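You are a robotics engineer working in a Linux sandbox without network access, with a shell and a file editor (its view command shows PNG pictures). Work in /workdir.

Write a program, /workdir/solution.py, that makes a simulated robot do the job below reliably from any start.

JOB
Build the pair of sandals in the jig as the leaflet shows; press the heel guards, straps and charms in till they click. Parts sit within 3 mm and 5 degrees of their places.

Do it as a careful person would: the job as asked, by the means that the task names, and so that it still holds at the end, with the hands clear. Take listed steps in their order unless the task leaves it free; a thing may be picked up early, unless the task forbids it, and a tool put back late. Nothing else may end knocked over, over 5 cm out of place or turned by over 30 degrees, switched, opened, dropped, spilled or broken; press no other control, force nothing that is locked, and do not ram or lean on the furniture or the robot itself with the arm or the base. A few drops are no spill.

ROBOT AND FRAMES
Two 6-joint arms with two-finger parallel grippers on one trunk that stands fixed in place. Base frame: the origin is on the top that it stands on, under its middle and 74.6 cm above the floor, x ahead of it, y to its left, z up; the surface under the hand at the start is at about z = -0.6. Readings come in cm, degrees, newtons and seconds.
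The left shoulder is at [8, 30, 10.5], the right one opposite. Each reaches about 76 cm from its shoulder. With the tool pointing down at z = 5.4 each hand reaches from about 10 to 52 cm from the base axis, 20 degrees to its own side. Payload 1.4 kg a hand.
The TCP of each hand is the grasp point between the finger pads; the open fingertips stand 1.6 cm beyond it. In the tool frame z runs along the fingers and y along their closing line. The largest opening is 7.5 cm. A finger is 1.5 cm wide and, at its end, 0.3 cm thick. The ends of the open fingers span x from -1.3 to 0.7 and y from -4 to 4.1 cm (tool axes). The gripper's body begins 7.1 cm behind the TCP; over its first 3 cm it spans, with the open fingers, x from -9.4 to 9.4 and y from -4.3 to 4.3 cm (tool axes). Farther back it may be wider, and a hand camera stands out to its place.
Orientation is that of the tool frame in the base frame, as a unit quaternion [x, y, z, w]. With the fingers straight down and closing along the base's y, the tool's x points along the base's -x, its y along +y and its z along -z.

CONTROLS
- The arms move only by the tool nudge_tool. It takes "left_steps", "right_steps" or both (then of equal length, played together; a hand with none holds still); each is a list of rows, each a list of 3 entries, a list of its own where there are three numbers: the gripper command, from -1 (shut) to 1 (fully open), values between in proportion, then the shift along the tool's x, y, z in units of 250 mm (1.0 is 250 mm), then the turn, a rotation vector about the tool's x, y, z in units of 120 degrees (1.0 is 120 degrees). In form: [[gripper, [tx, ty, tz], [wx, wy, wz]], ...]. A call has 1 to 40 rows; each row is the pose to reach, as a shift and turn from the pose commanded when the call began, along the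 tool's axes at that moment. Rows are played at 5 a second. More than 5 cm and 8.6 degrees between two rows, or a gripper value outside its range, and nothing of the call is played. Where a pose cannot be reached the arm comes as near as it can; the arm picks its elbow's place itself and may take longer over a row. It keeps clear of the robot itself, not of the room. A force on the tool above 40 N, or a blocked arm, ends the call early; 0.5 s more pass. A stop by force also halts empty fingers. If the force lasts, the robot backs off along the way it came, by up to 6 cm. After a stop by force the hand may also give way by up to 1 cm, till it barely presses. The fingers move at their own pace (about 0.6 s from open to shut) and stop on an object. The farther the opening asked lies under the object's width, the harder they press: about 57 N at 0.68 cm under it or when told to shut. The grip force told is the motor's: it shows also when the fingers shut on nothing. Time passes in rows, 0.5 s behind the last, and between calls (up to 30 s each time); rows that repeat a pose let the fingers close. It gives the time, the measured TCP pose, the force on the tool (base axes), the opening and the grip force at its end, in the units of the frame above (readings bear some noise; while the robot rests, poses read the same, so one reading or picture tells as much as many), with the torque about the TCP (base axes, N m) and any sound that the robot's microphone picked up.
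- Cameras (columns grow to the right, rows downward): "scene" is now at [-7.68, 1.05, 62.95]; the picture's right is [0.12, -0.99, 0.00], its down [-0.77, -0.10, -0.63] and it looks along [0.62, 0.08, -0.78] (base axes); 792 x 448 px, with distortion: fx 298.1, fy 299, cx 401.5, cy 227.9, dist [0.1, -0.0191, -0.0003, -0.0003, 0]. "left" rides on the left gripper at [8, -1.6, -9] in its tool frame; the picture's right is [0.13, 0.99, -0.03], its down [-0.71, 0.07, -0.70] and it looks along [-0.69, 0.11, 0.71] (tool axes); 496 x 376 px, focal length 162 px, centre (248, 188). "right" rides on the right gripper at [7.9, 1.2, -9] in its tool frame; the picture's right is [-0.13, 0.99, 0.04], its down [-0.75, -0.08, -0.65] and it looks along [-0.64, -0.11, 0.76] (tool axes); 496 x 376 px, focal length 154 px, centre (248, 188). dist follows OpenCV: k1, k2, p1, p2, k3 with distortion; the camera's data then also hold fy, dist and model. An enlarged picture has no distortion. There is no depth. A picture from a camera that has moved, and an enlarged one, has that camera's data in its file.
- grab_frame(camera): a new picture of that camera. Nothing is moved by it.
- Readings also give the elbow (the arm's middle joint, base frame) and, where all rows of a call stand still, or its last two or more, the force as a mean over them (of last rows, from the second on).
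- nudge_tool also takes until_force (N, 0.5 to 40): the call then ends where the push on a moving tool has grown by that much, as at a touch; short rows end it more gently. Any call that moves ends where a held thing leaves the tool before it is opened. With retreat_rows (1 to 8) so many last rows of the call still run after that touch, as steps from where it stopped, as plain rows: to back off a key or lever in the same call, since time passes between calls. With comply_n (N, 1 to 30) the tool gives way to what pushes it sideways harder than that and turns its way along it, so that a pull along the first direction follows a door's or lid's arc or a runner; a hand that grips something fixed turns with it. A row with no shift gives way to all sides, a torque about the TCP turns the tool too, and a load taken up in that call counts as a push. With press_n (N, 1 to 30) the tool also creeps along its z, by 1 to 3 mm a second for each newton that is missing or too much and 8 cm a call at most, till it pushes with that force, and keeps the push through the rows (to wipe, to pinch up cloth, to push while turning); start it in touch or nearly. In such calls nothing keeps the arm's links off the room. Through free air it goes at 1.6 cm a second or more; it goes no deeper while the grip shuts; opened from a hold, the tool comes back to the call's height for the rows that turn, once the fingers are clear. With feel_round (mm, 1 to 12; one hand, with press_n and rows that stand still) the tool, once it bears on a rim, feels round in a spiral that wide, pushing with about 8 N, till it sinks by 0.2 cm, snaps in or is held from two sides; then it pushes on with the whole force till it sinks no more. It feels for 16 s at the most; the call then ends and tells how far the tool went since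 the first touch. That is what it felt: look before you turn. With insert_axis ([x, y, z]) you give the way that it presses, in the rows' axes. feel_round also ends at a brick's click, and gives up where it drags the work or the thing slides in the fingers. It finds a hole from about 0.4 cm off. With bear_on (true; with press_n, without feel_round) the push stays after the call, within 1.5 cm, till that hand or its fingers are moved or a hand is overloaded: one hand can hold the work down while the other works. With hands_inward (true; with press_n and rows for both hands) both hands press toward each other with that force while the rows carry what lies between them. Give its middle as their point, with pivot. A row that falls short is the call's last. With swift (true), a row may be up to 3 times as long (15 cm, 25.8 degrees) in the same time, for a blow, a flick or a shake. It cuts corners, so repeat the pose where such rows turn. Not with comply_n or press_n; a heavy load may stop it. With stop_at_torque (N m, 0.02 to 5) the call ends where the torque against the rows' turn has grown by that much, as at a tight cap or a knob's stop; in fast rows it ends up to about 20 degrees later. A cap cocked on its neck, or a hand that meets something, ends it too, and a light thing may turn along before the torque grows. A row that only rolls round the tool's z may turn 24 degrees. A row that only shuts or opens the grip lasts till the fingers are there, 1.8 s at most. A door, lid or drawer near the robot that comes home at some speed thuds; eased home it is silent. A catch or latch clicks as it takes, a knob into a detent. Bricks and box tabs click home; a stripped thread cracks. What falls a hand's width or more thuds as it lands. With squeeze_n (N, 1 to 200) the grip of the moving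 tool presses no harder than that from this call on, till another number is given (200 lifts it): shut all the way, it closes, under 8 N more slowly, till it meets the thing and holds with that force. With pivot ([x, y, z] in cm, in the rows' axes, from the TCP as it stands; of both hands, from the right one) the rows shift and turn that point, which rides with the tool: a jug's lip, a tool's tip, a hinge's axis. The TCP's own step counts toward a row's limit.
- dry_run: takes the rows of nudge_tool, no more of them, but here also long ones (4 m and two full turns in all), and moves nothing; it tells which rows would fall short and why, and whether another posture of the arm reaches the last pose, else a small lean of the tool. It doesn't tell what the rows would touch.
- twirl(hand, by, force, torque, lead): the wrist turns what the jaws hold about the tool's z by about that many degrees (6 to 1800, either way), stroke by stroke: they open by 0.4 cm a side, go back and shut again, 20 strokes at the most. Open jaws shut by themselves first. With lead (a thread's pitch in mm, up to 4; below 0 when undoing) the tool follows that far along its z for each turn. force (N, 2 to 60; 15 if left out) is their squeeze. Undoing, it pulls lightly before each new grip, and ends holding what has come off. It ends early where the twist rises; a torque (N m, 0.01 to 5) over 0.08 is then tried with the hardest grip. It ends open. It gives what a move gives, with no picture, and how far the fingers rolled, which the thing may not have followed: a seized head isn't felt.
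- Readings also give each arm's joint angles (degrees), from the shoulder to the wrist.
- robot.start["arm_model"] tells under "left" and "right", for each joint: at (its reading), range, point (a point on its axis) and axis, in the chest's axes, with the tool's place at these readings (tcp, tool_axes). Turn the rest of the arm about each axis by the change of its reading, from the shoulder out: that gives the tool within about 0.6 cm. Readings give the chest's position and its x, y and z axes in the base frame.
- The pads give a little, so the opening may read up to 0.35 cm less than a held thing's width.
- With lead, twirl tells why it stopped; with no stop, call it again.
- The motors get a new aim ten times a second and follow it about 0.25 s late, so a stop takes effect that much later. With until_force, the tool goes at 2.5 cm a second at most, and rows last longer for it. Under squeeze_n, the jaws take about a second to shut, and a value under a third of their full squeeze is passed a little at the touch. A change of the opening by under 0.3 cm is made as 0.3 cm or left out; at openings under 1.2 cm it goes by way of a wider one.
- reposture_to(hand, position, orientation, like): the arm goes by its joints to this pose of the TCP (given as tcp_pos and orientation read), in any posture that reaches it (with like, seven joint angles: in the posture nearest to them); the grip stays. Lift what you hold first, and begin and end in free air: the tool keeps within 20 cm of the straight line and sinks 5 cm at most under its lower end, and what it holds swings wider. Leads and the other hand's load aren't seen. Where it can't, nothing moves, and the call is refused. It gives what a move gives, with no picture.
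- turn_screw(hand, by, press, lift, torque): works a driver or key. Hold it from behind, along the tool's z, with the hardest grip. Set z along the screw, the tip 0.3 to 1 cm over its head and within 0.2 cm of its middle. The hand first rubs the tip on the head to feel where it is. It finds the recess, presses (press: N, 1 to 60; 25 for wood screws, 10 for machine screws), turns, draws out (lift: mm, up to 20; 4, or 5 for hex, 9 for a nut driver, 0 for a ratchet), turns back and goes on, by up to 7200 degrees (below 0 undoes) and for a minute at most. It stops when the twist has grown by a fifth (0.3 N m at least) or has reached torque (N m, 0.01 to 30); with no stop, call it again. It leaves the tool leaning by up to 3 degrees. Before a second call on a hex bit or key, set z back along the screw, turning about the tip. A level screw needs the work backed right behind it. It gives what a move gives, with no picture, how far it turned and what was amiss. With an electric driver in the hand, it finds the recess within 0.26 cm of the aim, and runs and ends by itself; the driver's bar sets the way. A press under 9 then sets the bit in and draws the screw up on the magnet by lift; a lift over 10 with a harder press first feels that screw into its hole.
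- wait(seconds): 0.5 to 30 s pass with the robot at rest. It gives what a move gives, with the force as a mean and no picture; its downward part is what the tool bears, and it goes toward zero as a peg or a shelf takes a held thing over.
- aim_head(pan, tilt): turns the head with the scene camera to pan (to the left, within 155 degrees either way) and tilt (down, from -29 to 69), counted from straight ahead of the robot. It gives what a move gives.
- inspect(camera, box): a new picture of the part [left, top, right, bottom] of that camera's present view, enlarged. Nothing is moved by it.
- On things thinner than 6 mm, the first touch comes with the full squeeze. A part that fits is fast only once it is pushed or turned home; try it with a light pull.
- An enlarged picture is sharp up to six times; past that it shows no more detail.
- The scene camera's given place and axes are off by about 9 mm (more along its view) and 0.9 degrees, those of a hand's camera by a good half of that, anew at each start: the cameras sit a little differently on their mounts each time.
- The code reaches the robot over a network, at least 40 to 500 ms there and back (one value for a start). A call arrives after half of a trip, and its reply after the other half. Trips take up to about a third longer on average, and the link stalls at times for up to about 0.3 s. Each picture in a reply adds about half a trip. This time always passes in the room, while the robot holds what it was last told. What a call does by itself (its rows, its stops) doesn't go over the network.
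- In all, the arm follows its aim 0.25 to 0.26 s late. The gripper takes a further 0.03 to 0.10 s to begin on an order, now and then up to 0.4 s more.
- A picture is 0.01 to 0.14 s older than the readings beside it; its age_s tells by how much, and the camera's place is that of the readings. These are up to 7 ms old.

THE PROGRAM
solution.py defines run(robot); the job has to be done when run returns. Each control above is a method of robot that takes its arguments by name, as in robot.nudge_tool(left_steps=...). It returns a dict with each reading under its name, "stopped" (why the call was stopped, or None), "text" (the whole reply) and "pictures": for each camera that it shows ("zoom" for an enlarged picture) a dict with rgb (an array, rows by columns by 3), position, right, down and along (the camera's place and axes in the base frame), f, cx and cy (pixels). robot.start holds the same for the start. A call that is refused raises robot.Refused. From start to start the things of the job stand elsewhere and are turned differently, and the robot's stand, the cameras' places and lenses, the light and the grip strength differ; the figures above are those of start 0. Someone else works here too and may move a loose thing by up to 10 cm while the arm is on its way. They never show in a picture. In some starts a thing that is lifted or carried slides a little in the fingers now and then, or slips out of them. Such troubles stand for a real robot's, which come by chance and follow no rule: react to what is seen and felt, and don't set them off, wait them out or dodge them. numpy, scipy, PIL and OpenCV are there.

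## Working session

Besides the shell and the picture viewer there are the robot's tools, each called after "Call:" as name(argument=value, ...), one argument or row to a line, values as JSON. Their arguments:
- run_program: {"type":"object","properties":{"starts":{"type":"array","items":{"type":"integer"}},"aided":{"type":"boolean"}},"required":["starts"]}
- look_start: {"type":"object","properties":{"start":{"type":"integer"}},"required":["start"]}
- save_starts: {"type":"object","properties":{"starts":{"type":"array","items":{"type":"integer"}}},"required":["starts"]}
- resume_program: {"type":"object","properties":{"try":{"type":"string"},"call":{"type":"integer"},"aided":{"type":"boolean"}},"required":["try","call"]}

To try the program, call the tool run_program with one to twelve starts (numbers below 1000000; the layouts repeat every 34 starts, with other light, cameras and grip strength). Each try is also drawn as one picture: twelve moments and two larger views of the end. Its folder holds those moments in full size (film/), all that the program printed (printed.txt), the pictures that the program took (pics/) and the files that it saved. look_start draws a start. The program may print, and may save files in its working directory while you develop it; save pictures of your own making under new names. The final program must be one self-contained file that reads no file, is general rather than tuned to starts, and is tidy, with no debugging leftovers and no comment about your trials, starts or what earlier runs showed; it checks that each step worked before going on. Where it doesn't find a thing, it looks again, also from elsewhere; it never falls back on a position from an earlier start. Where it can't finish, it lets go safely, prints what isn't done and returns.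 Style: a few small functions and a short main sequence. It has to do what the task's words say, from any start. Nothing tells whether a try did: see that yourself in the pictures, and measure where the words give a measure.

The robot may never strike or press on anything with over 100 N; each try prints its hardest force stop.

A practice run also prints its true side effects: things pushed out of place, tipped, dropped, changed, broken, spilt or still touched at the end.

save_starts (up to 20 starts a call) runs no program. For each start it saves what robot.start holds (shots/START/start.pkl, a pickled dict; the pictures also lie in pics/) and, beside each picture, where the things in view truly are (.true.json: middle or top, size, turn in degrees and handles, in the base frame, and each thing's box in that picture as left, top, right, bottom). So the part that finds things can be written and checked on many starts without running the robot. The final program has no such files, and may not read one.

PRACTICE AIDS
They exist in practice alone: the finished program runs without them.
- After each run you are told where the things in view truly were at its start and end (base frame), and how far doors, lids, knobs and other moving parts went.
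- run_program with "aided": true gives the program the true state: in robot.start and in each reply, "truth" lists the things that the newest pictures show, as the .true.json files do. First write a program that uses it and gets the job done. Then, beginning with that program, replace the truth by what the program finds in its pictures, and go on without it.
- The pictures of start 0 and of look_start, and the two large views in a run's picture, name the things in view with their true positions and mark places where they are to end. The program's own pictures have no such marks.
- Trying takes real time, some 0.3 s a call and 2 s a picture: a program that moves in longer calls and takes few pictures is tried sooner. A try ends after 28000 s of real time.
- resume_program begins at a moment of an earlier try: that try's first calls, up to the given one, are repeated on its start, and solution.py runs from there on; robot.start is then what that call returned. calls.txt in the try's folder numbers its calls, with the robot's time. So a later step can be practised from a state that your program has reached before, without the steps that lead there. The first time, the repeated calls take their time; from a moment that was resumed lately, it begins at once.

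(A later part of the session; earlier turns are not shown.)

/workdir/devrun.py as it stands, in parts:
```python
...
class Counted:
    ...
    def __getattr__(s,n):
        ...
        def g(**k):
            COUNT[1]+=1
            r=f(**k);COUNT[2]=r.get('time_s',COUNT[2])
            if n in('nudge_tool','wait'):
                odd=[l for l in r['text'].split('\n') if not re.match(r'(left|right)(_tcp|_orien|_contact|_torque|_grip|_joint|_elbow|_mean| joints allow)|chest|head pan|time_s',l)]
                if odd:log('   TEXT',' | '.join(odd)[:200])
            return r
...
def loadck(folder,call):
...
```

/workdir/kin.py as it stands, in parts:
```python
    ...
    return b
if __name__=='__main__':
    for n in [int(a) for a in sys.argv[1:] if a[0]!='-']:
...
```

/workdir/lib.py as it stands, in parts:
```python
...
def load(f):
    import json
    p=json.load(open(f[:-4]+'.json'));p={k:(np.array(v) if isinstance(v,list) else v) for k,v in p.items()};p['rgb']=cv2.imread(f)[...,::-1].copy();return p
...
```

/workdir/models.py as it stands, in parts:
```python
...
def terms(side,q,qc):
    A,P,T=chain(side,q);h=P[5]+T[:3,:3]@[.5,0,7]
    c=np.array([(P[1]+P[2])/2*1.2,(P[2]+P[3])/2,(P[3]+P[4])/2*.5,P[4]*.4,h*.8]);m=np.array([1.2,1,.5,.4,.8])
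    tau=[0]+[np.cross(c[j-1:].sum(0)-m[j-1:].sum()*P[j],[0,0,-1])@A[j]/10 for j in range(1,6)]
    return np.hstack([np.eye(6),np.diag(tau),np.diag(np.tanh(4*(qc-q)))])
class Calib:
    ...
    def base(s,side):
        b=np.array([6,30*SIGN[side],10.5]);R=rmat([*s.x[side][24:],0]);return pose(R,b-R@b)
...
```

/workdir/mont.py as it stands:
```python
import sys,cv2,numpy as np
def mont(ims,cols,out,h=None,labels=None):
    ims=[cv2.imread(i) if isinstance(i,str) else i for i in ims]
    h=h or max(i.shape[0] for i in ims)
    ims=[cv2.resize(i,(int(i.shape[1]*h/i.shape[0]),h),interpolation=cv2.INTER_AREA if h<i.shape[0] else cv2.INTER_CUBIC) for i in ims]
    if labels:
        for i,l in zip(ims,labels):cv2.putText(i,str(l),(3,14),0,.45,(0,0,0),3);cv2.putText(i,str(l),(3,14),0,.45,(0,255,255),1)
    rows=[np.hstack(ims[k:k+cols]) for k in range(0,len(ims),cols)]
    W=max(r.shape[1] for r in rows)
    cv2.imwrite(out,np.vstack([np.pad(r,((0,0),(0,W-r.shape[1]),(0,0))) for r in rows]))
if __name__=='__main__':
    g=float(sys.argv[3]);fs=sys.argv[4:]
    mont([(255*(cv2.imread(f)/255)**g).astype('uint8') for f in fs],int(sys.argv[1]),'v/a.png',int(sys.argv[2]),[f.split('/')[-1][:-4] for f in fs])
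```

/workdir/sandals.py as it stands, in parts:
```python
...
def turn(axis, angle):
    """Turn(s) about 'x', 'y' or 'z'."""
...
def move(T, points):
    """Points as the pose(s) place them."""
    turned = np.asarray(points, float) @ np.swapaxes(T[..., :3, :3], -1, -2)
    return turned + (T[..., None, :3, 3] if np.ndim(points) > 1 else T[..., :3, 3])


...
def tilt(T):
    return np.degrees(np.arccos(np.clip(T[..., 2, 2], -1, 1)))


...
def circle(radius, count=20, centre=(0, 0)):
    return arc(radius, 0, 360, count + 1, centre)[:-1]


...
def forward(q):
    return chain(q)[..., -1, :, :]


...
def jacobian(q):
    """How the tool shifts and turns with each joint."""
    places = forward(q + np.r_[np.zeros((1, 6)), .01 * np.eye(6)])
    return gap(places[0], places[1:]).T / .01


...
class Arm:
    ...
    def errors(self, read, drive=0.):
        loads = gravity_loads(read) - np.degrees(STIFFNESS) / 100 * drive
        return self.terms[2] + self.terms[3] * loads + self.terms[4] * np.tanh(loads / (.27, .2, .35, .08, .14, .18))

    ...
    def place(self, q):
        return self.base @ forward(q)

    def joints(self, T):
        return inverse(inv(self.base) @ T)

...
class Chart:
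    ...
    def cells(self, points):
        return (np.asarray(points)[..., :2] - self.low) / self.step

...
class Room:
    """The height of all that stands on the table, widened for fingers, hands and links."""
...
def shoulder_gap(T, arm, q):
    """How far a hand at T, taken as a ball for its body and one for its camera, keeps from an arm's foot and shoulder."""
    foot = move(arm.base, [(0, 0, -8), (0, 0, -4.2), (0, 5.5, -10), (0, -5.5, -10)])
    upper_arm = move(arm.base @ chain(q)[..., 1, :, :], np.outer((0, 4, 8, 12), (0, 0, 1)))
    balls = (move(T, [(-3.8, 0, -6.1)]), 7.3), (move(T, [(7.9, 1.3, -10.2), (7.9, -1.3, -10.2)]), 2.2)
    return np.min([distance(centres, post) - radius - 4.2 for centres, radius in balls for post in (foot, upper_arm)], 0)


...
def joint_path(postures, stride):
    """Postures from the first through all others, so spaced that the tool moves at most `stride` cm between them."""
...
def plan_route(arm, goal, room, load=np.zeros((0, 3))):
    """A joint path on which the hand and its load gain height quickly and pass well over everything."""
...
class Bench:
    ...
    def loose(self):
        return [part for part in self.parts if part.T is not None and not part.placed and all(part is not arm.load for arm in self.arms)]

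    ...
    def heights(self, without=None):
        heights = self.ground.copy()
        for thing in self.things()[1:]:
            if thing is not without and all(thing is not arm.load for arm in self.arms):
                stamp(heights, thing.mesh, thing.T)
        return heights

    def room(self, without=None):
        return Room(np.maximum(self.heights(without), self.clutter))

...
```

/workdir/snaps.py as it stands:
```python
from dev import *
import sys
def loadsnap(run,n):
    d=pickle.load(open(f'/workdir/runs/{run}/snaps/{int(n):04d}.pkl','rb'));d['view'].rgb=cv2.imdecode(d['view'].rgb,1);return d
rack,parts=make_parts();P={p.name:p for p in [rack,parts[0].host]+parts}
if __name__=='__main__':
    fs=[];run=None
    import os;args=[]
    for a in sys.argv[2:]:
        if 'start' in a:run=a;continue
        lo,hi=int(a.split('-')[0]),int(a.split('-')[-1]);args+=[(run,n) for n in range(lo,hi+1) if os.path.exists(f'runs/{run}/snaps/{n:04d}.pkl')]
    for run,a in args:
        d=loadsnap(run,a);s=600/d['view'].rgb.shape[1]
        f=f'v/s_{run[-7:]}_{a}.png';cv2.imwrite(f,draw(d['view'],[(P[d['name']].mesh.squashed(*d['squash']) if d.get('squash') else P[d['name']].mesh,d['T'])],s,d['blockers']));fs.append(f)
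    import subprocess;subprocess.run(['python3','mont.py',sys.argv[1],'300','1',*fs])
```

View /workdir/v/a.png

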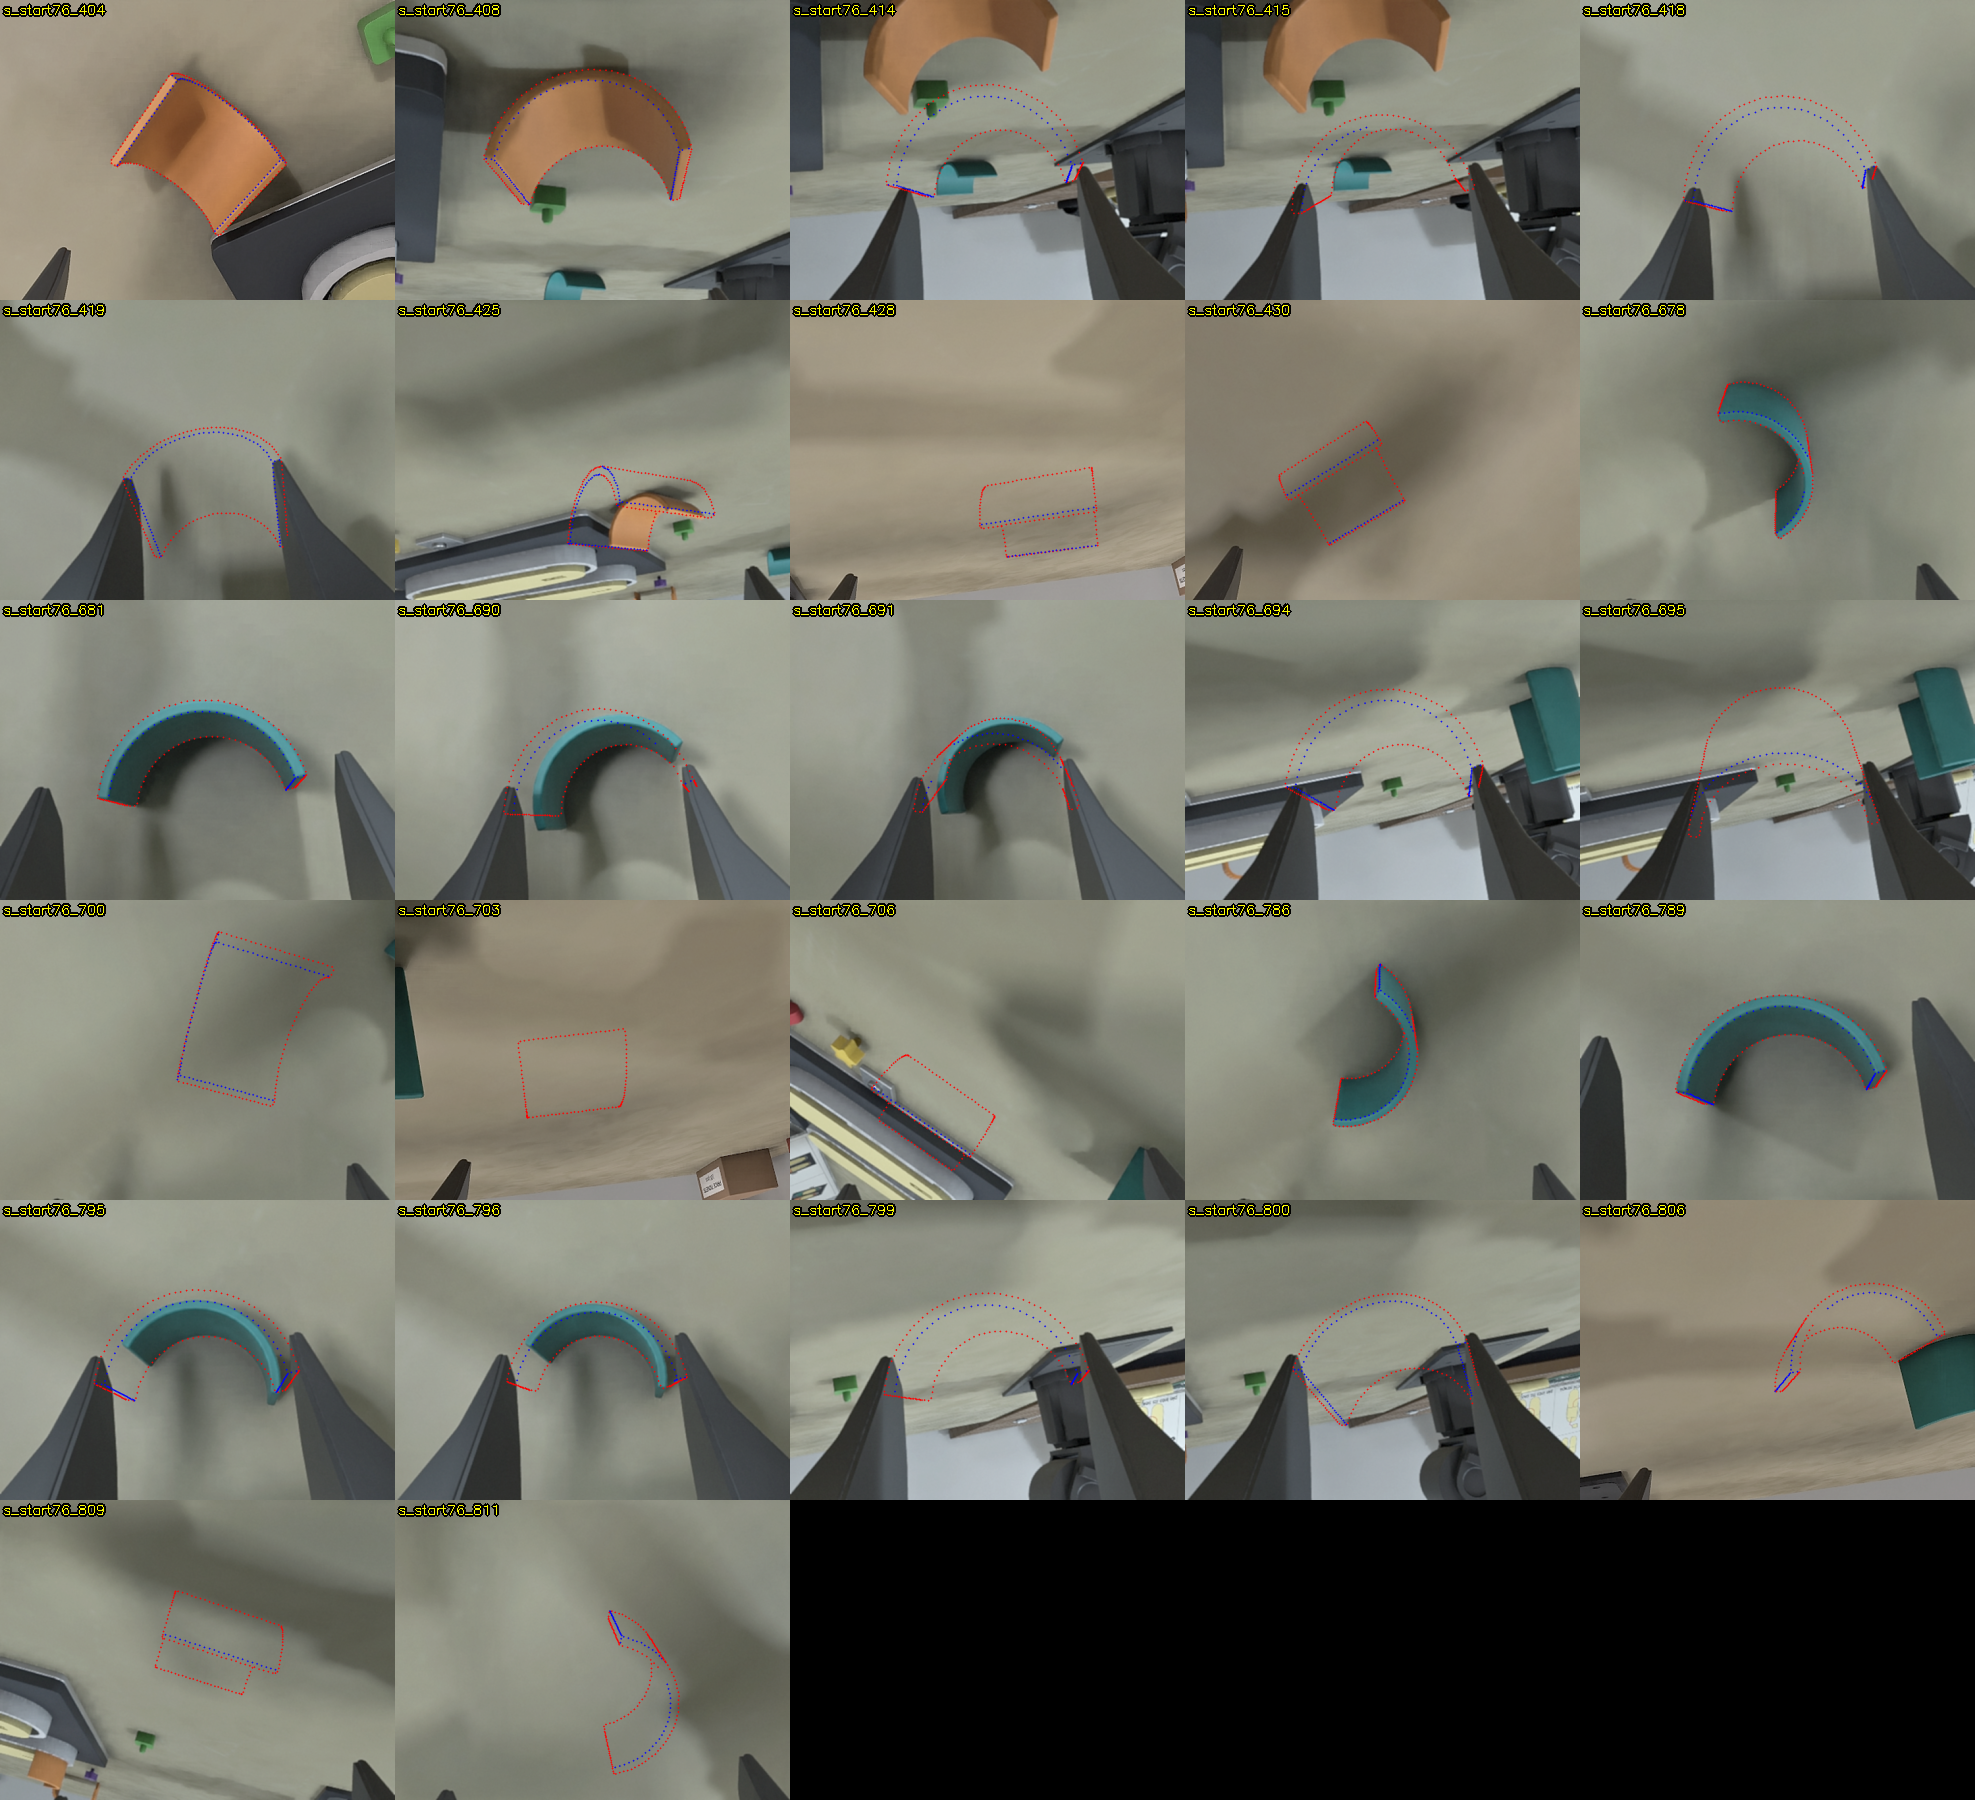

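```bash
cd /workdir; export OPENBLAS_NUM_THREADS=1; cat > ckmap.py <<'E'
"""ckmap.py run call [run call ...] -> v/a.png height maps"""
import sys,glob
from devrun import *
def near(run,call):
    c=[int(f[-8:-4]) for f in glob.glob(f'/workdir/runs/{run}/ck*.pkl')];return loadck(run,min(c,key=lambda x:abs(x-int(call))))
def chart(b,text=''):
    H=np.maximum(b.heights(),b.clutter);im=cv2.applyColorMap((np.sqrt(H.clip(0,9)/9)*255).astype('uint8'),cv2.COLORMAP_TURBO)
    for a in b.arms:
        for r in (12,46,60):cv2.circle(im,tuple(Room.chart.cells(a.base[:3,3]).astype(int).tolist()),r*5,(200,200,200))
    im=np.ascontiguousarray(im[::-1])
    for p in b.loose():
        x,y=Room.chart.cells(p.middle).astype(int);cv2.putText(im,p.name[0]+p.name.split()[-2 if p.kind in('charm','cushion') else -1][:3],(int(x)+5,im.shape[0]-int(y)),0,.4,(255,255,255))
    im=im[50:-10,50:-50].copy();cv2.putText(im,text,(5,15),0,.5,(255,255,255));return im
def sheet(ims,cols=2):
    ims=ims+[0*ims[0]]*(-len(ims)%cols);cv2.imwrite('v/a.png',np.vstack([np.hstack(ims[i:i+cols]) for i in range(0,len(ims),cols)]))
if __name__=='__main__':
    a=sys.argv[1:];sheet([chart(near(r,c),r+' '+c) for r,c in zip(a[::2],a[1::2])])
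E
python3 ckmap.py 047_start77 450 047_start77 690 047_start79 545 047_start79 848 047_start80 270 047_start80 411; for s in 77 79 80; do W=110 ./L 047_start$s | grep " shove" | sed 's/\([0-9]\.[0-9]\)[0-9]/\1/g' | head -12; done
```

```text
468 shove right square left [-25.2 -18.0 .35] [-4.3 2.5 .] 39.3
478 shove right square left [-27.6 -17.7 .35] [-4.3 2.5 .] 34.0
503 shove right square left [-29.7 -17.6 .35] [4.8 -1.2 .] 29.1
658 shove right square left [-28.6 -19.4 .35] [2.5 . .] 39.3
826 shove orange guard left [7.4 23.1 1.0] [-5. . .] 36.0
896 shove orange guard left [7.1 23.8 1.0] [1.2 -4.8 .] 34.0
993 shove orange guard left [6.8 22.4 1.0] [-4.8 -1.2 .] 39.3
1003 shove orange guard left [5.7 22.1 1.0] [-5. . .] 36.0
1013 shove orange guard left [5.1 22.0 1.0] [-5. . .] 24.5
1023 shove teal guard right [24.6 17.8 1.0] [2.5 -4.3 .] 34.0
1234 shove white cloud left [-5.3 11.8 .57] [-5. . .] 6.0
1373 shove white cloud left [-5.9 12.2 .57] [-5. . .] 6.0
560 shove teal guard left [8.9 22.7 1.0] [2.4 -.65 .] 39.3
581 shove teal guard left [9.7 23.0 1.0] [1.2 2.1 .] 39.3
590 shove teal guard left [10.6 23.8 1.0] [-2.1 1.2 .] 39.3
601 shove teal guard left [10.0 23.8 1.0] [-2.4 .65 .] 39.3
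611 shove teal guard left [10.1 24.0 1.0] [.65 2.4 .] 24.5
620 shove teal guard left [10.9 24.9 1.0] [-.65 2.4 .] 34.0
245 shove right round left [1.4 25.5 .35] [2.4 -.65 .] 34.0
256 shove right round right [2.5 25.7 .35] [-2.5 . .] 29.1
291 shove right round left [2.3 26.3 .35] [2.5 . .] 29.1
301 shove orange guard left [-5.8 25.3 1.0] [2.5 -4.3 .] 36.0
314 shove right round left [2.2 26.4 .35] [2.5 . .] 34.0
326 shove orange guard left [-5.1 25.3 1.0] [-3.5 -3.5 .] 34.0
338 shove right round right [2.6 26.5 .35] [-2.4 .65 .] 29.1
349 shove right round left [2.5 26.5 .35] [2.5 . .] 34.0
392 shove right round right [3.0 26.8 .35] [1.7 1.7 .] 29.1
402 shove right round right [3.0 27.2 .35] [-2.5 . .] 34.0
584 shove orange guard left [-3.0 26.7 1.0] [3.5 -3.5 .] 36.0
595 shove orange guard left [-1.2 27.2 1.0] [-2.1 1.2 .] 36.0
```

View /workdir/v/a.png

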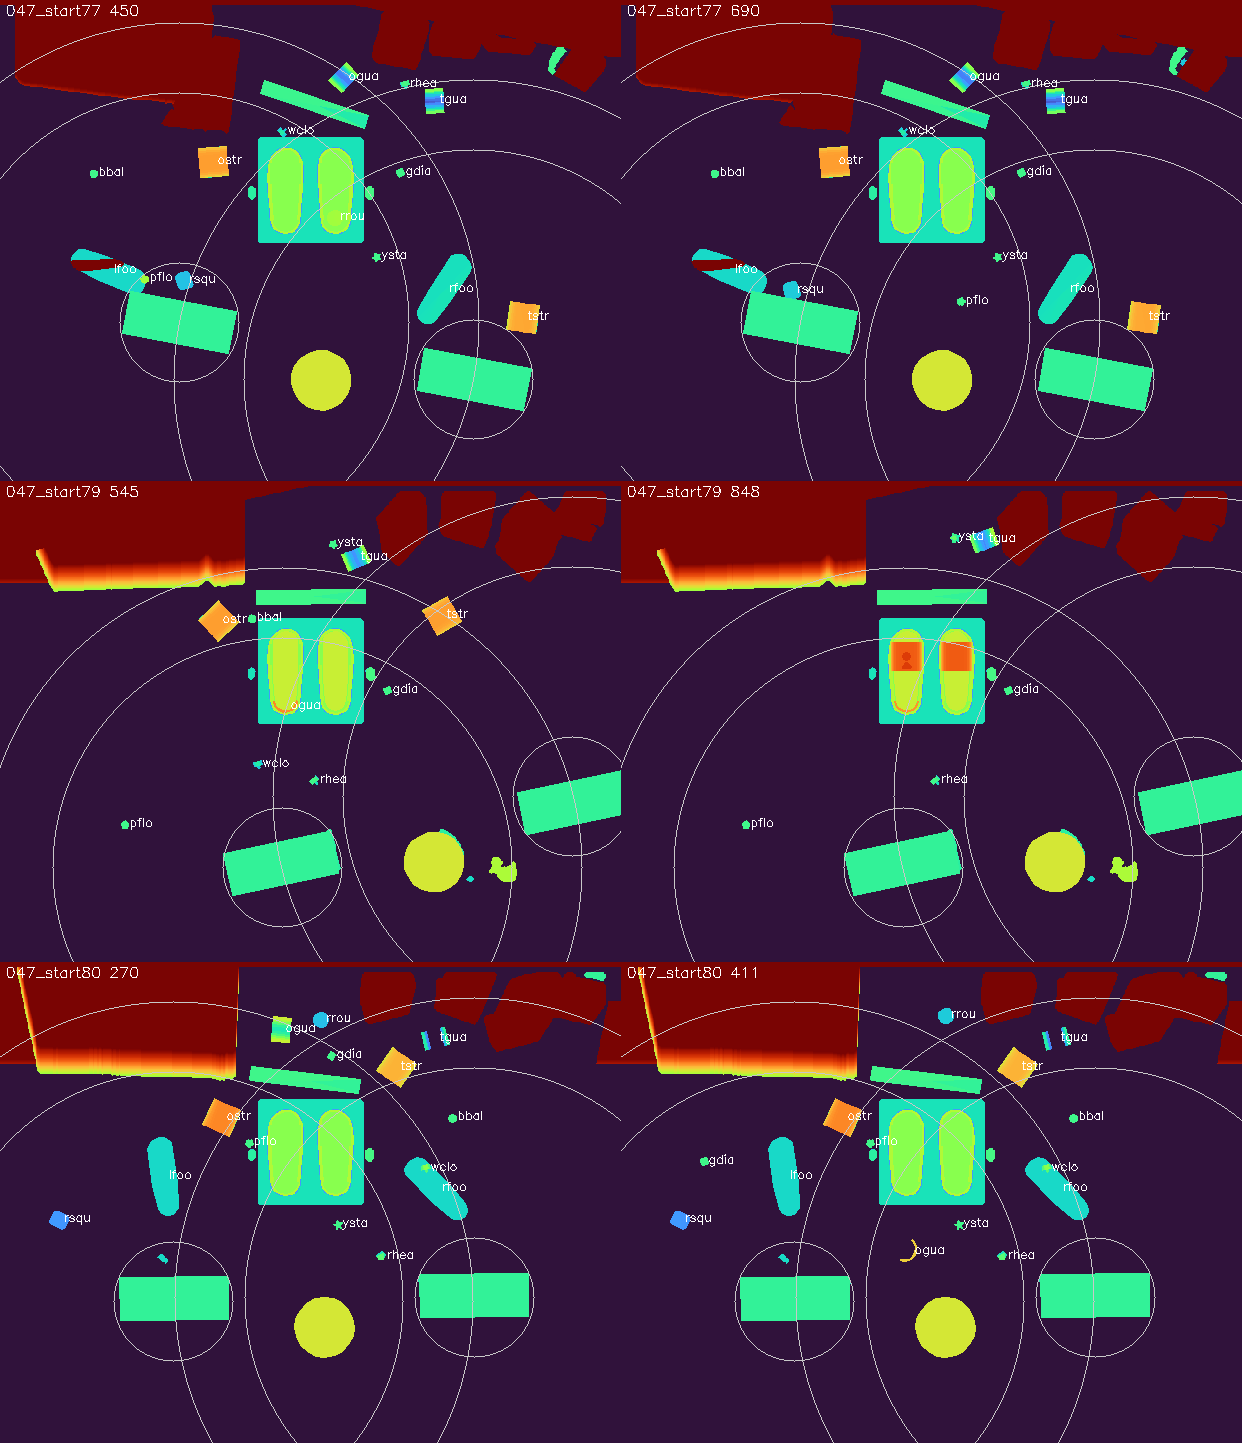

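```bash
cd /workdir; export OPENBLAS_NUM_THREADS=1
W=100 ./L 047_start76 | awk '($1>462&&$1<480)||($1>824&&$1<847)'; W=100 ./L 047_start80 | awk '($1>736&&$1<754)'; W=100 ./L 047_start81 | awk '($1>567&&$1<585)'; sed -i "s/'300','1'/os.environ.get('H','220'),'1'/" snaps.py; python3 snaps.py 6 047_start76 465-479 828-846 047_start80 739-753 047_start81 570-584 | tail -1
```

```text
464 refit orange guard .89 [. -.03 -.16 .15 .04 1.09]
464 put orange guard left sole .35 lean .0 grasp off [.03 -.02 -.23 -.16 .11 1.17]
467 refit orange guard .84 [-.01 .01 -.08 -.22 .13 -.91]
468 refit left sole .69 [-.08 -.15 -.01 -.44 .05 .42]
472 depth .28 [.19 .04 -.28 .28 -.34 -.01]
476 refit left sole .67 [-.21 -.14 .02 -.5 .07 .37]
477 refit orange guard .36 [.01 -.15 .03 -.68 -4.91 6.55]
479 refit left sole .84 [-.06 . -.02 -.23 .15 .28]
825 gripped teal guard width 4.73 of 4.89 force 1.4 [-.03 -.05 -.03 -.01 -.05 .09]
827 refit teal guard .79 [-.14 .02 -.16 -.11 -.3 .41]
827 put teal guard right sole .09 lean .0 grasp off [.12 .03 -.14 .07 -.26 .1]
830 refit teal guard .61 [.02 -.07 . -.6 -.84 -.88]
831 refit right sole .51 [.1 -.05 .08 -.23 -.06 .36]
837 depth .16 [-.05 .4 -.15 .49 .42 -.38]
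838 depth 1.33 [.29 -.24 -1.35 -1.58 -.96 .15]
842 refit right sole .5 [.13 .11 .08 -.05 .12 .09]
843 refit teal guard .36 [.04 -.14 1.67 12.78 .55 2.64]
738 refit orange guard .67 [.16 -.09 -.12 -.02 .52 -2.39]
738 put orange guard left sole .28 lean .0 grasp off [.17 -.04 -.08 .36 -.48 -2.26]
742 refit orange guard .84 [-.01 .02 -.05 .3 .2 .08]
743 refit left sole .72 [-.02 -.04 -.02 -.13 -.14 .2]
746 depth .29 [.19 -.11 -.3 -.54 -.35 .41]
750 refit left sole .64 [-.04 -.03 .1 -.76 .2 -.21]
751 refit orange guard .37 [-.08 .13 -.02 6.97 3.31 -3.74]
753 refit left sole .64 [-.11 .09 -. -.34 -.42 -.15]
568 TEXT stops so far: 2, the hardest at 60 N
569 refit orange guard .71 [-.02 .01 -.13 .03 -.08 -.07]
569 put orange guard left sole .07 lean .0 grasp off [-.01 -.03 -.17 -.07 .06 .06]
570 TEXT stops so far: 2, the hardest at 60 N
571 TEXT stops so far: 2, the hardest at 60 N
572 refit orange guard .78 [-. -.01 -.06 -.52 -.11 -.01]
573 refit left sole .68 [-.07 -.05 -.05 -.22 -.14 .32]
574 TEXT stops so far: 2, the hardest at 60 N
575 TEXT stops so far: 2, the hardest at 60 N
576 TEXT stops so far: 2, the hardest at 60 N
577 TEXT stops so far: 2, the hardest at 60 N
577 depth .42 [-.01 .16 -.41 .4 -.05 .26]
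578 TEXT stops so far: 2, the hardest at 60 N
579 TEXT stops so far: 2, the hardest at 60 N
580 TEXT stops so far: 2, the hardest at 60 N
581 refit left sole .69 [-.06 -.09 -.03 -.27 .02 .24]
582 refit orange guard .36 [.01 -.09 1.22 -3.13 -.87 -1.12]
583 TEXT stops so far: 2, the hardest at 60 N
584 refit left sole .67 [-.06 -.09 -.17 -.02 1.36 .42]
```

View /workdir/v/a.png

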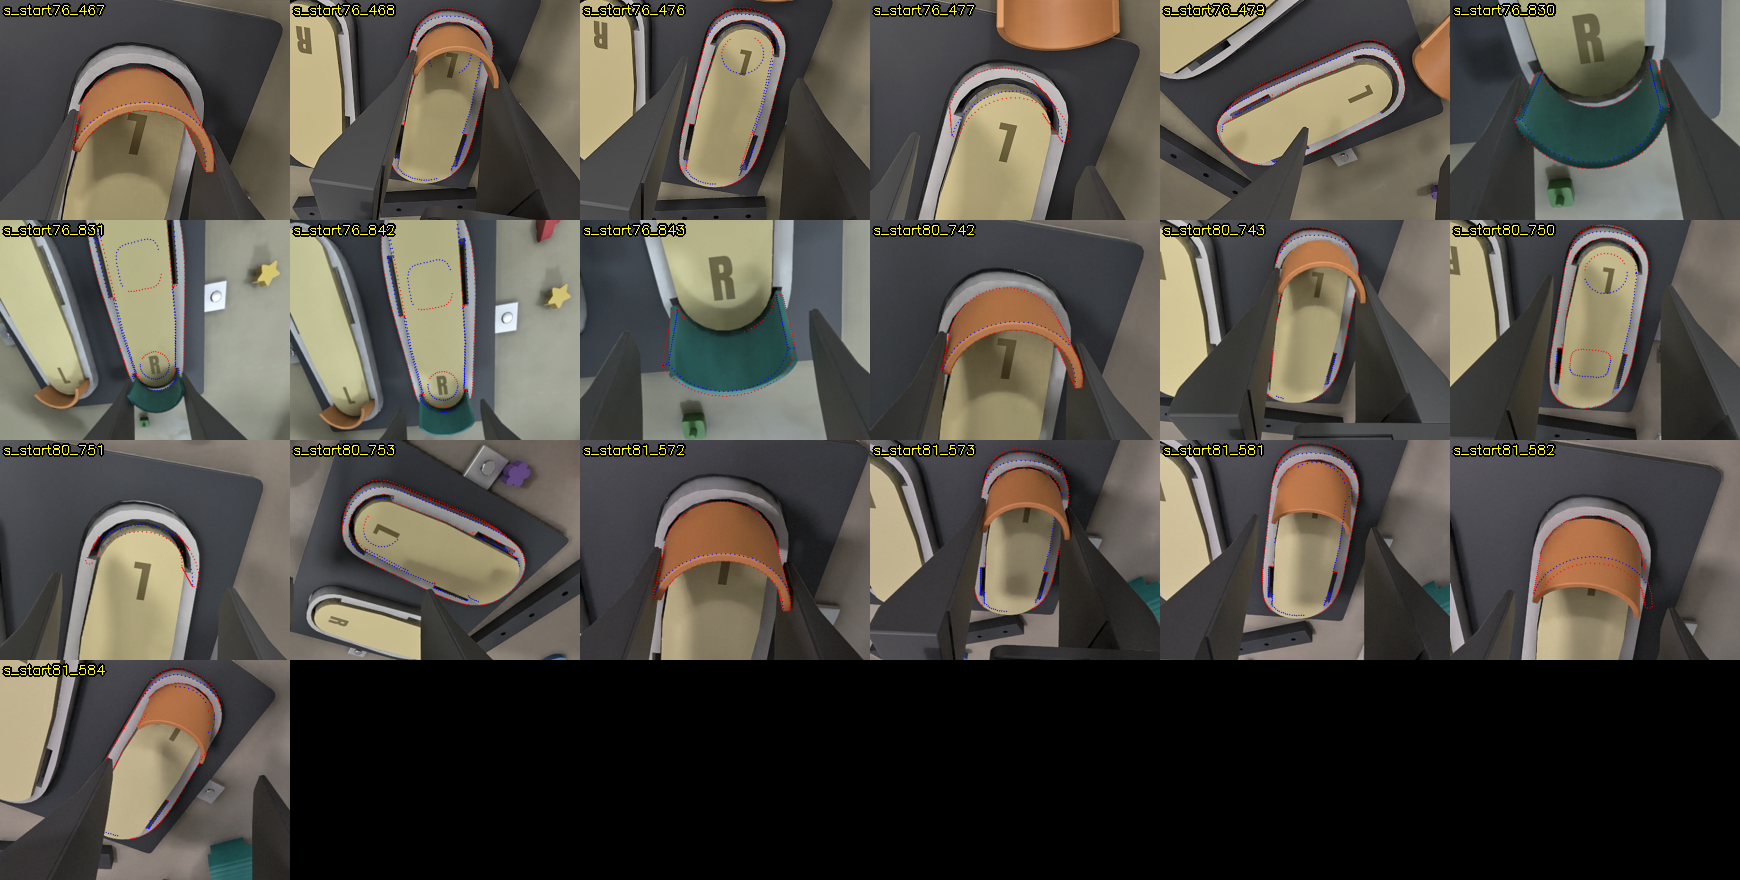

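```bash
cd /workdir; export OPENBLAS_NUM_THREADS=1; sed -i 's/|chest|head pan|time_s/|chest|head pan|time_s|stops so far/' devrun.py; W=120 ./L 047_start76 | grep "aside.*diamond" | sed 's/\([0-9]\)\.[0-9]*/\1/g' | head -5;  W=230 ./L 047_start81 "stops so far: ., the hardest at 60 N$" | awk '($1>212&&$1<226)||($1>272&&$1<288)||($1>654&&$1<659)'| sed 's/\([0-9]\.[0-9]\)[0-9]/\1/g'; grep -n "^22[0-3] \|^28[3-4] \|^65[3-5] " runs/047_start81/log.txt | grep TEXT | cut -c1-260; python3 ckmap.py 047_start81 212 047_start76 1400
```

```text
1287 aside green diamond left 21 None [22 -9] tilt 180 179 tool .0 .18 pad [.07 1] w 1 2
1307 aside green diamond right 21 None [26 -2] tilt 180 179 tool .0 .18 pad [.4 1] w 1 2
1327 aside green diamond right 21 None [22 -10] tilt 180 179 tool .0 .18 pad [.07 1] w 1 2
1346 aside green diamond right 21 None [25 -3] tilt 180 179 tool .0 .18 pad [.4 1] w 1 2
1364 aside green diamond right 21 None [25 -5] tilt 180 179 tool .0 .18 pad [.4 1] w 1 2
214 push 6.0 [.1, .2, 3.5] [-.09 .02 -.33 -.16 .38 .05]
219 refit right sole .78 [.06 -.02 -.14 -.08 .58 -.13]
219 misfit right sole .05 -.1 .12 clicked False
219 == left round real 330 cpu 40
221 rec left round .99 [.28 -.01 .31 .23 -1.9 12.5] tilt 1.0 low -.06
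221 direct left round left 5.2 sole [-5. -5.4] tilt .0 .0 tool 12.0 12.0 pad [-.35 1.6] w 2.9 4.0
222 TEXT stops so far: 1, the hardest at 40 N | stopped in row 18 (left hand): the force on the tool passed its limit at 40 N (the readings are from after the stop); the commanded pose is now the measured one
222 STOP stopped in row 18 (left hand): the force on the tool passed its limit at 40 N (the readings are from after the stop); the commanded pose is now the measured one [-3.6 -12.7 133.7 68.4 -5.4 24.4] [-10.6 -13.7 141.6 
224 TROUBLE left round stopped in row 18 (left hand): the force on the tool passed its limit at 40 N (the readings are from after the stop); the commanded pose is now the measured one
225 TEXT stops so far: 1, the hardest at 40 N
273 refit left sole .74 [-.19 .11 -.08 -.07 -.06 .06]
274 refit left square .78 [-.14 .04 .12 .38 1.3 -.1]
274 misfit left square .14 .17 .1 clicked False
274 == right round real 404 cpu 45
275 TEXT stops so far: 1, the hardest at 40 N
276 rec right round .73 [.18 .16 -.12 10.7 -21.6 9.8] tilt 23.8 low -.83
276 shove right round right [.56 -19.2 .92] [4.3 2.5 .] 18.0
277 TEXT stops so far: 1, the hardest at 40 N
278 TEXT right hand out of reach, approached as far as the arm can: row 24 (row 24: the arm would meet the other arm; short by 2.9 cm and 2.0 degrees) | stops so far: 1, the hardest at 40 N
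278 STOP None [75.0 53.8 41.9 62.3 -6.0 55.] [77.3 57.6 39.7 61.6 -6.8 56.8]
280 TROUBLE right round the arm fell short
281 TEXT stops so far: 1, the hardest at 40 N
282 TEXT stops so far: 1, the hardest at 40 N
283 rec right round 1.0 [-.07 -.23 -.64 -16.5 16.5 17.2] tilt 1.3 low -.08
283 direct right round left 4.6 sole [5. -5.4] tilt .0 .0 tool .0 .0 pad [.07 1.5] w 2.9 4.0
284 TEXT stops so far: 2, the hardest at 60 N | stopped in row 17 (left hand): the force on the tool passed its limit at 60 N (the readings are from after the stop); the commanded pose is now the measured one
284 STOP stopped in row 17 (left hand): the force on the tool passed its limit at 60 N (the readings are from after the stop); the commanded pose is now the measured one [-44.4 -19.7 130.9 69.6 3.3 15.2] [-50.9 -22.2 143.8 6
286 TROUBLE right round stopped in row 17 (left hand): the force on the tool passed its limit at 60 N (the readings are from after the stop); the commanded pose is now the measured one
655 STOP None [1.3 -34.9 145.7 36.1 -13.6 15.1] [-9.4 -53.3 162.4 23.2 -6.3 -1.2]
657 TROUBLE orange guard the arm fell short
657 put orange guard None 1.2 lean .0 grasp off [. . . . . .]
133:222 445s    TEXT stops so far: 1, the hardest at 40 N | stopped in row 18 (left hand): the force on the tool passed its limit at 40 N (the readings are from after the stop); the commanded pose is now the measured one
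216:284 572s    TEXT stops so far: 2, the hardest at 60 N | stopped in row 17 (left hand): the force on the tool passed its limit at 60 N (the readings are from after the stop); the commanded pose is now the measured one
664:653 1240s    TEXT stops so far: 2, the hardest at 60 N
667:655 1244s    TEXT left hand out of reach, approached as far as the arm can: row 16 (row 16: the arm would meet the robot's body; short by 1.3 cm and 5.0 degrees) | stops so far: 2, the hardest at 60 N
```

View /workdir/v/a.png

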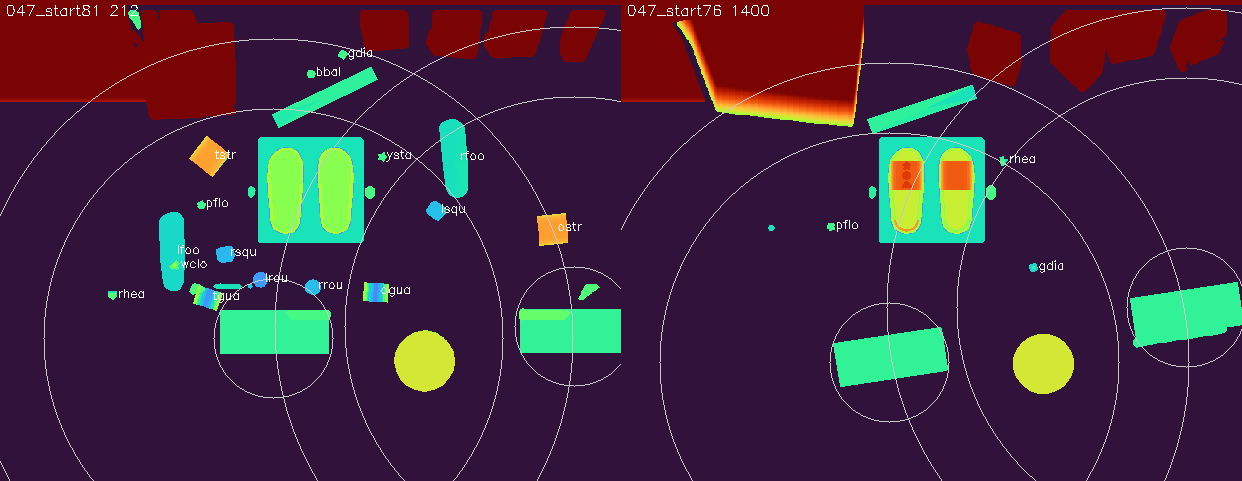

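```bash
cd /workdir; export OPENBLAS_NUM_THREADS=1; grep "STOP" runs/047_start*/log.txt | grep -v "left the tool" | sed 's/stopped in row/row/; s/the force on the tool passed its limit//; s/(the readings.*measured one//; s/runs.047_//; s/  */ /g'; grep -n "^22[2-5]\b\|^28[4-6]\b" runs/047_start81/calls.txt | cut -c1-200; cat > /tmp/a.py <<'E'
import sys,re;sys.path.insert(0,'/workdir')
from ckmap import *
b=near('047_start81',220);a=b.arms[0]
np.set_printoptions(precision=1,suppress=True,linewidth=200)
for l in open('/workdir/runs/047_start81/log.txt'):
    if 'STOP stopped' in l and 'force' in l:
        for s in re.findall(r'\[(.*?)\]',l):
            q=np.array(s.split(),float);T=forward(q);J=jacobian(q)
            print(q,'tcp r,z',norm(T[:2,3]).round(1),T[2,3].round(1),'cam r',norm(move(T,(8,0,-9))[:2]).round(1),'gap',shoulder_gap(a.place(q),a,q).round(1),shoulder_gap(a.place(q+a.errors(q)),a,q+a.errors(q)).round(1),'low',move(a.place(q+a.errors(q)),(0,0,1.6))[2].round(1))
print(a.terms[2])
E
python3 /tmp/a.py
```

```text
start77/log.txt:511 969s STOP None [75.02 27.42 89.92 15.21 -6.51 53.1 ] [75.86 29.35 90.45 13.24 -6.92 54.63]
start77/log.txt:520 988s STOP None [65.17 17.27 87.38 25.2 -6.8 63.01] [74.54 32.8 90.02 10.41 -8.87 82.65]
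start77/log.txt:523 990s STOP None [65.23 17.24 87.38 25.21 -6.73 61.99] [79.2 30.05 75.85 27.01 -5.59 26. ]
start77/log.txt:648 1120s STOP None [65.42 15.53 84.92 35.71 -6.1 39.8 ] [75.51 26.84 85.09 21.24 -8.18 53.35]
start77/log.txt:668 1170s STOP None [ 81.91 19.75 103.87 9.19 -3.9 -19.41] [ 83.11 19.81 104.72 8.33 -3.09 -31.48]
start81/log.txt:222 445s STOP row 18 (left hand): at 40 N [ -3.62 -12.72 133.7 68.43 -5.47 24.4 ] [-10.69 -13.75 141.68 65.76 -7.25 39.85]
start81/log.txt:278 558s STOP None [75.07 53.81 41.9 62.39 -6.09 55. ] [77.36 57.69 39.71 61.63 -6.83 56.88]
start81/log.txt:284 572s STOP row 17 (left hand): at 60 N [-44.48 -19.7 130.93 69.6 3.39 15.2 ] [-50.98 -22.26 143.84 62.04 0.16 44.95]
start81/log.txt:655 1244s STOP None [ 1.39 -34.99 145.71 36.18 -13.6 15.12] [ -9.41 -53.38 162.4 23.2 -6.31 -1.25]
222:222 444.8 s nudge_tool
223:223 445.6 s reposture_to
224:224 446.4 s reposture_to
225:225 448.3 s nudge_tool
284:284 572.5 s nudge_tool
285:285 573.3 s reposture_to
286:286 574.1 s reposture_to
[ -3.6 -12.7 133.7  68.4  -5.5  24.4] tcp r,z 12.9 -4.5 cam r 8.9 gap 1.2 0.7 low 4.6
[-10.7 -13.8 141.7  65.8  -7.2  39.9] tcp r,z 11.0 -6.8 cam r 10.8 gap 0.8 1.8 low 2.3
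[-44.5 -19.7 130.9  69.6   3.4  15.2] tcp r,z 13.5 -2.4 cam r 6.6 gap 0.2 0.2 low 6.9
[-51.  -22.3 143.8  62.    0.2  45. ] tcp r,z 11.8 -7.1 cam r 10.8 gap 1.0 2.0 low 2.2
[ 0.  -0.8  0.3 -3.8  0.6 -4. ]
```

```bash
cd /workdir; export OPENBLAS_NUM_THREADS=1; cat > /tmp/a.py <<'E'
import sys,re;sys.path.insert(0,'/workdir')
from ckmap import *
np.set_printoptions(precision=1,suppress=True,linewidth=200)
for ck,sn,goal in (220,221,[-10.69,-13.75,141.68,65.76,-7.25,39.85]),(281,283,[-50.98,-22.26,143.84,62.04,0.16,44.95]):
    b=near('047_start81',ck);a=b.arms[0]
    d=pickle.load(open('/workdir/runs/047_start81/snaps/%04d.pkl'%sn,'rb'));q=a.joints(d['tool']);a.read=a.command=q-a.errors(q);goal=np.array(goal);goal=goal+a.errors(goal)
    way=plan_route(a,goal,b.room());path=joint_path(way,4.3);print(way,len(path))
    for i,q in list(enumerate(path))[13:]:
        T=forward(q);print(i,q,'tcp',norm(T[:2,3]).round(1),T[2,3].round(1),'cam',move(turn('z',-q[0])@T,(8,-1.6,-9)),'gap',shoulder_gap(a.place(q),a,q).round(1))
E
python3 /tmp/a.py; ls runs/047_start81/film | head -20; grep -v "^$" runs/047_start81/printed.txt | tail -3 | cut -c1-300; ls runs/047_start81 | grep -v "^ck\|^plan"
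```

```text
[[ 31.7 -24.1 136.6  67.1   0.3 -41.2]
 [ 31.7 -10.  110.   75.    0.  -41.2]
 [-10.7 -14.  142.   61.9  -6.6  35.9]
 [-10.7 -14.  142.   61.9  -6.6  35.9]] 20
13 [  5.2 -12.5 130.   66.8  -4.1   7. ] tcp 14.7 -3.8 cam [7.2 0.5 5.7] gap 0.6
14 [  2.6 -12.8 132.   66.   -4.5  11.8] tcp 14.2 -4.4 cam [6.7 1.6 5.3] gap 0.2
15 [ -0.1 -13.  134.   65.1  -4.9  16.6] tcp 13.7 -5.0 cam [6.3 2.7 4.8] gap 0.1
16 [ -2.7 -13.3 136.   64.3  -5.4  21.4] tcp 13.2 -5.6 cam [5.9 3.7 4.4] gap 0.3
17 [ -5.4 -13.5 138.   63.5  -5.8  26.3] tcp 12.7 -6.2 cam [5.7 4.8 3.9] gap 0.7
18 [ -8.  -13.8 140.   62.7  -6.2  31.1] tcp 12.3 -6.8 cam [5.5 5.8 3.5] gap 1.3
19 [-10.7 -14.  142.   61.9  -6.6  35.9] tcp 11.9 -7.4 cam [5.3 6.8 3.1] gap 1.8
[[-19.2 -23.4 133.3  70.1   0.  -41.3]
 [-19.2 -10.  110.   75.    0.  -41.3]
 [-51.  -22.6 144.2  58.2   0.7  41. ]
 [-51.  -22.6 144.2  58.2   0.7  41. ]] 19
13 [-40.4 -18.4 132.8  63.8   0.5  13.6] tcp 15.0 -3.8 cam [6.5 1.3 5. ] gap 0.2
14 [-42.5 -19.2 135.1  62.7   0.5  19. ] tcp 14.5 -4.5 cam [6.1 2.5 4.3] gap 0.1
15 [-44.6 -20.1 137.3  61.6   0.6  24.5] tcp 14.0 -5.2 cam [5.8 3.6 3.6] gap 0.3
16 [-46.7 -20.9 139.6  60.4   0.6  30. ] tcp 13.6 -6.0 cam [5.6 4.7 2.9] gap 0.8
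17 [-48.9 -21.8 141.9  59.3   0.7  35.5] tcp 13.3 -6.7 cam [5.5 5.8 2.2] gap 1.5
18 [-51.  -22.6 144.2  58.2   0.7  41. ] tcp 12.9 -7.4 cam [5.5 6.8 1.5] gap 2.0
00_0s.png
01_62s.png
02_121s.png
03_231s.png
04_360s.png
05_565s.png
06_818s.png
07_980s.png
08_1179s.png
09_1533s.png
10_1889s.png
11_2268s.png
calls.txt
film
film.png
layout.pkl
log.txt
pics
printed.txt
snaps
solution.py
```

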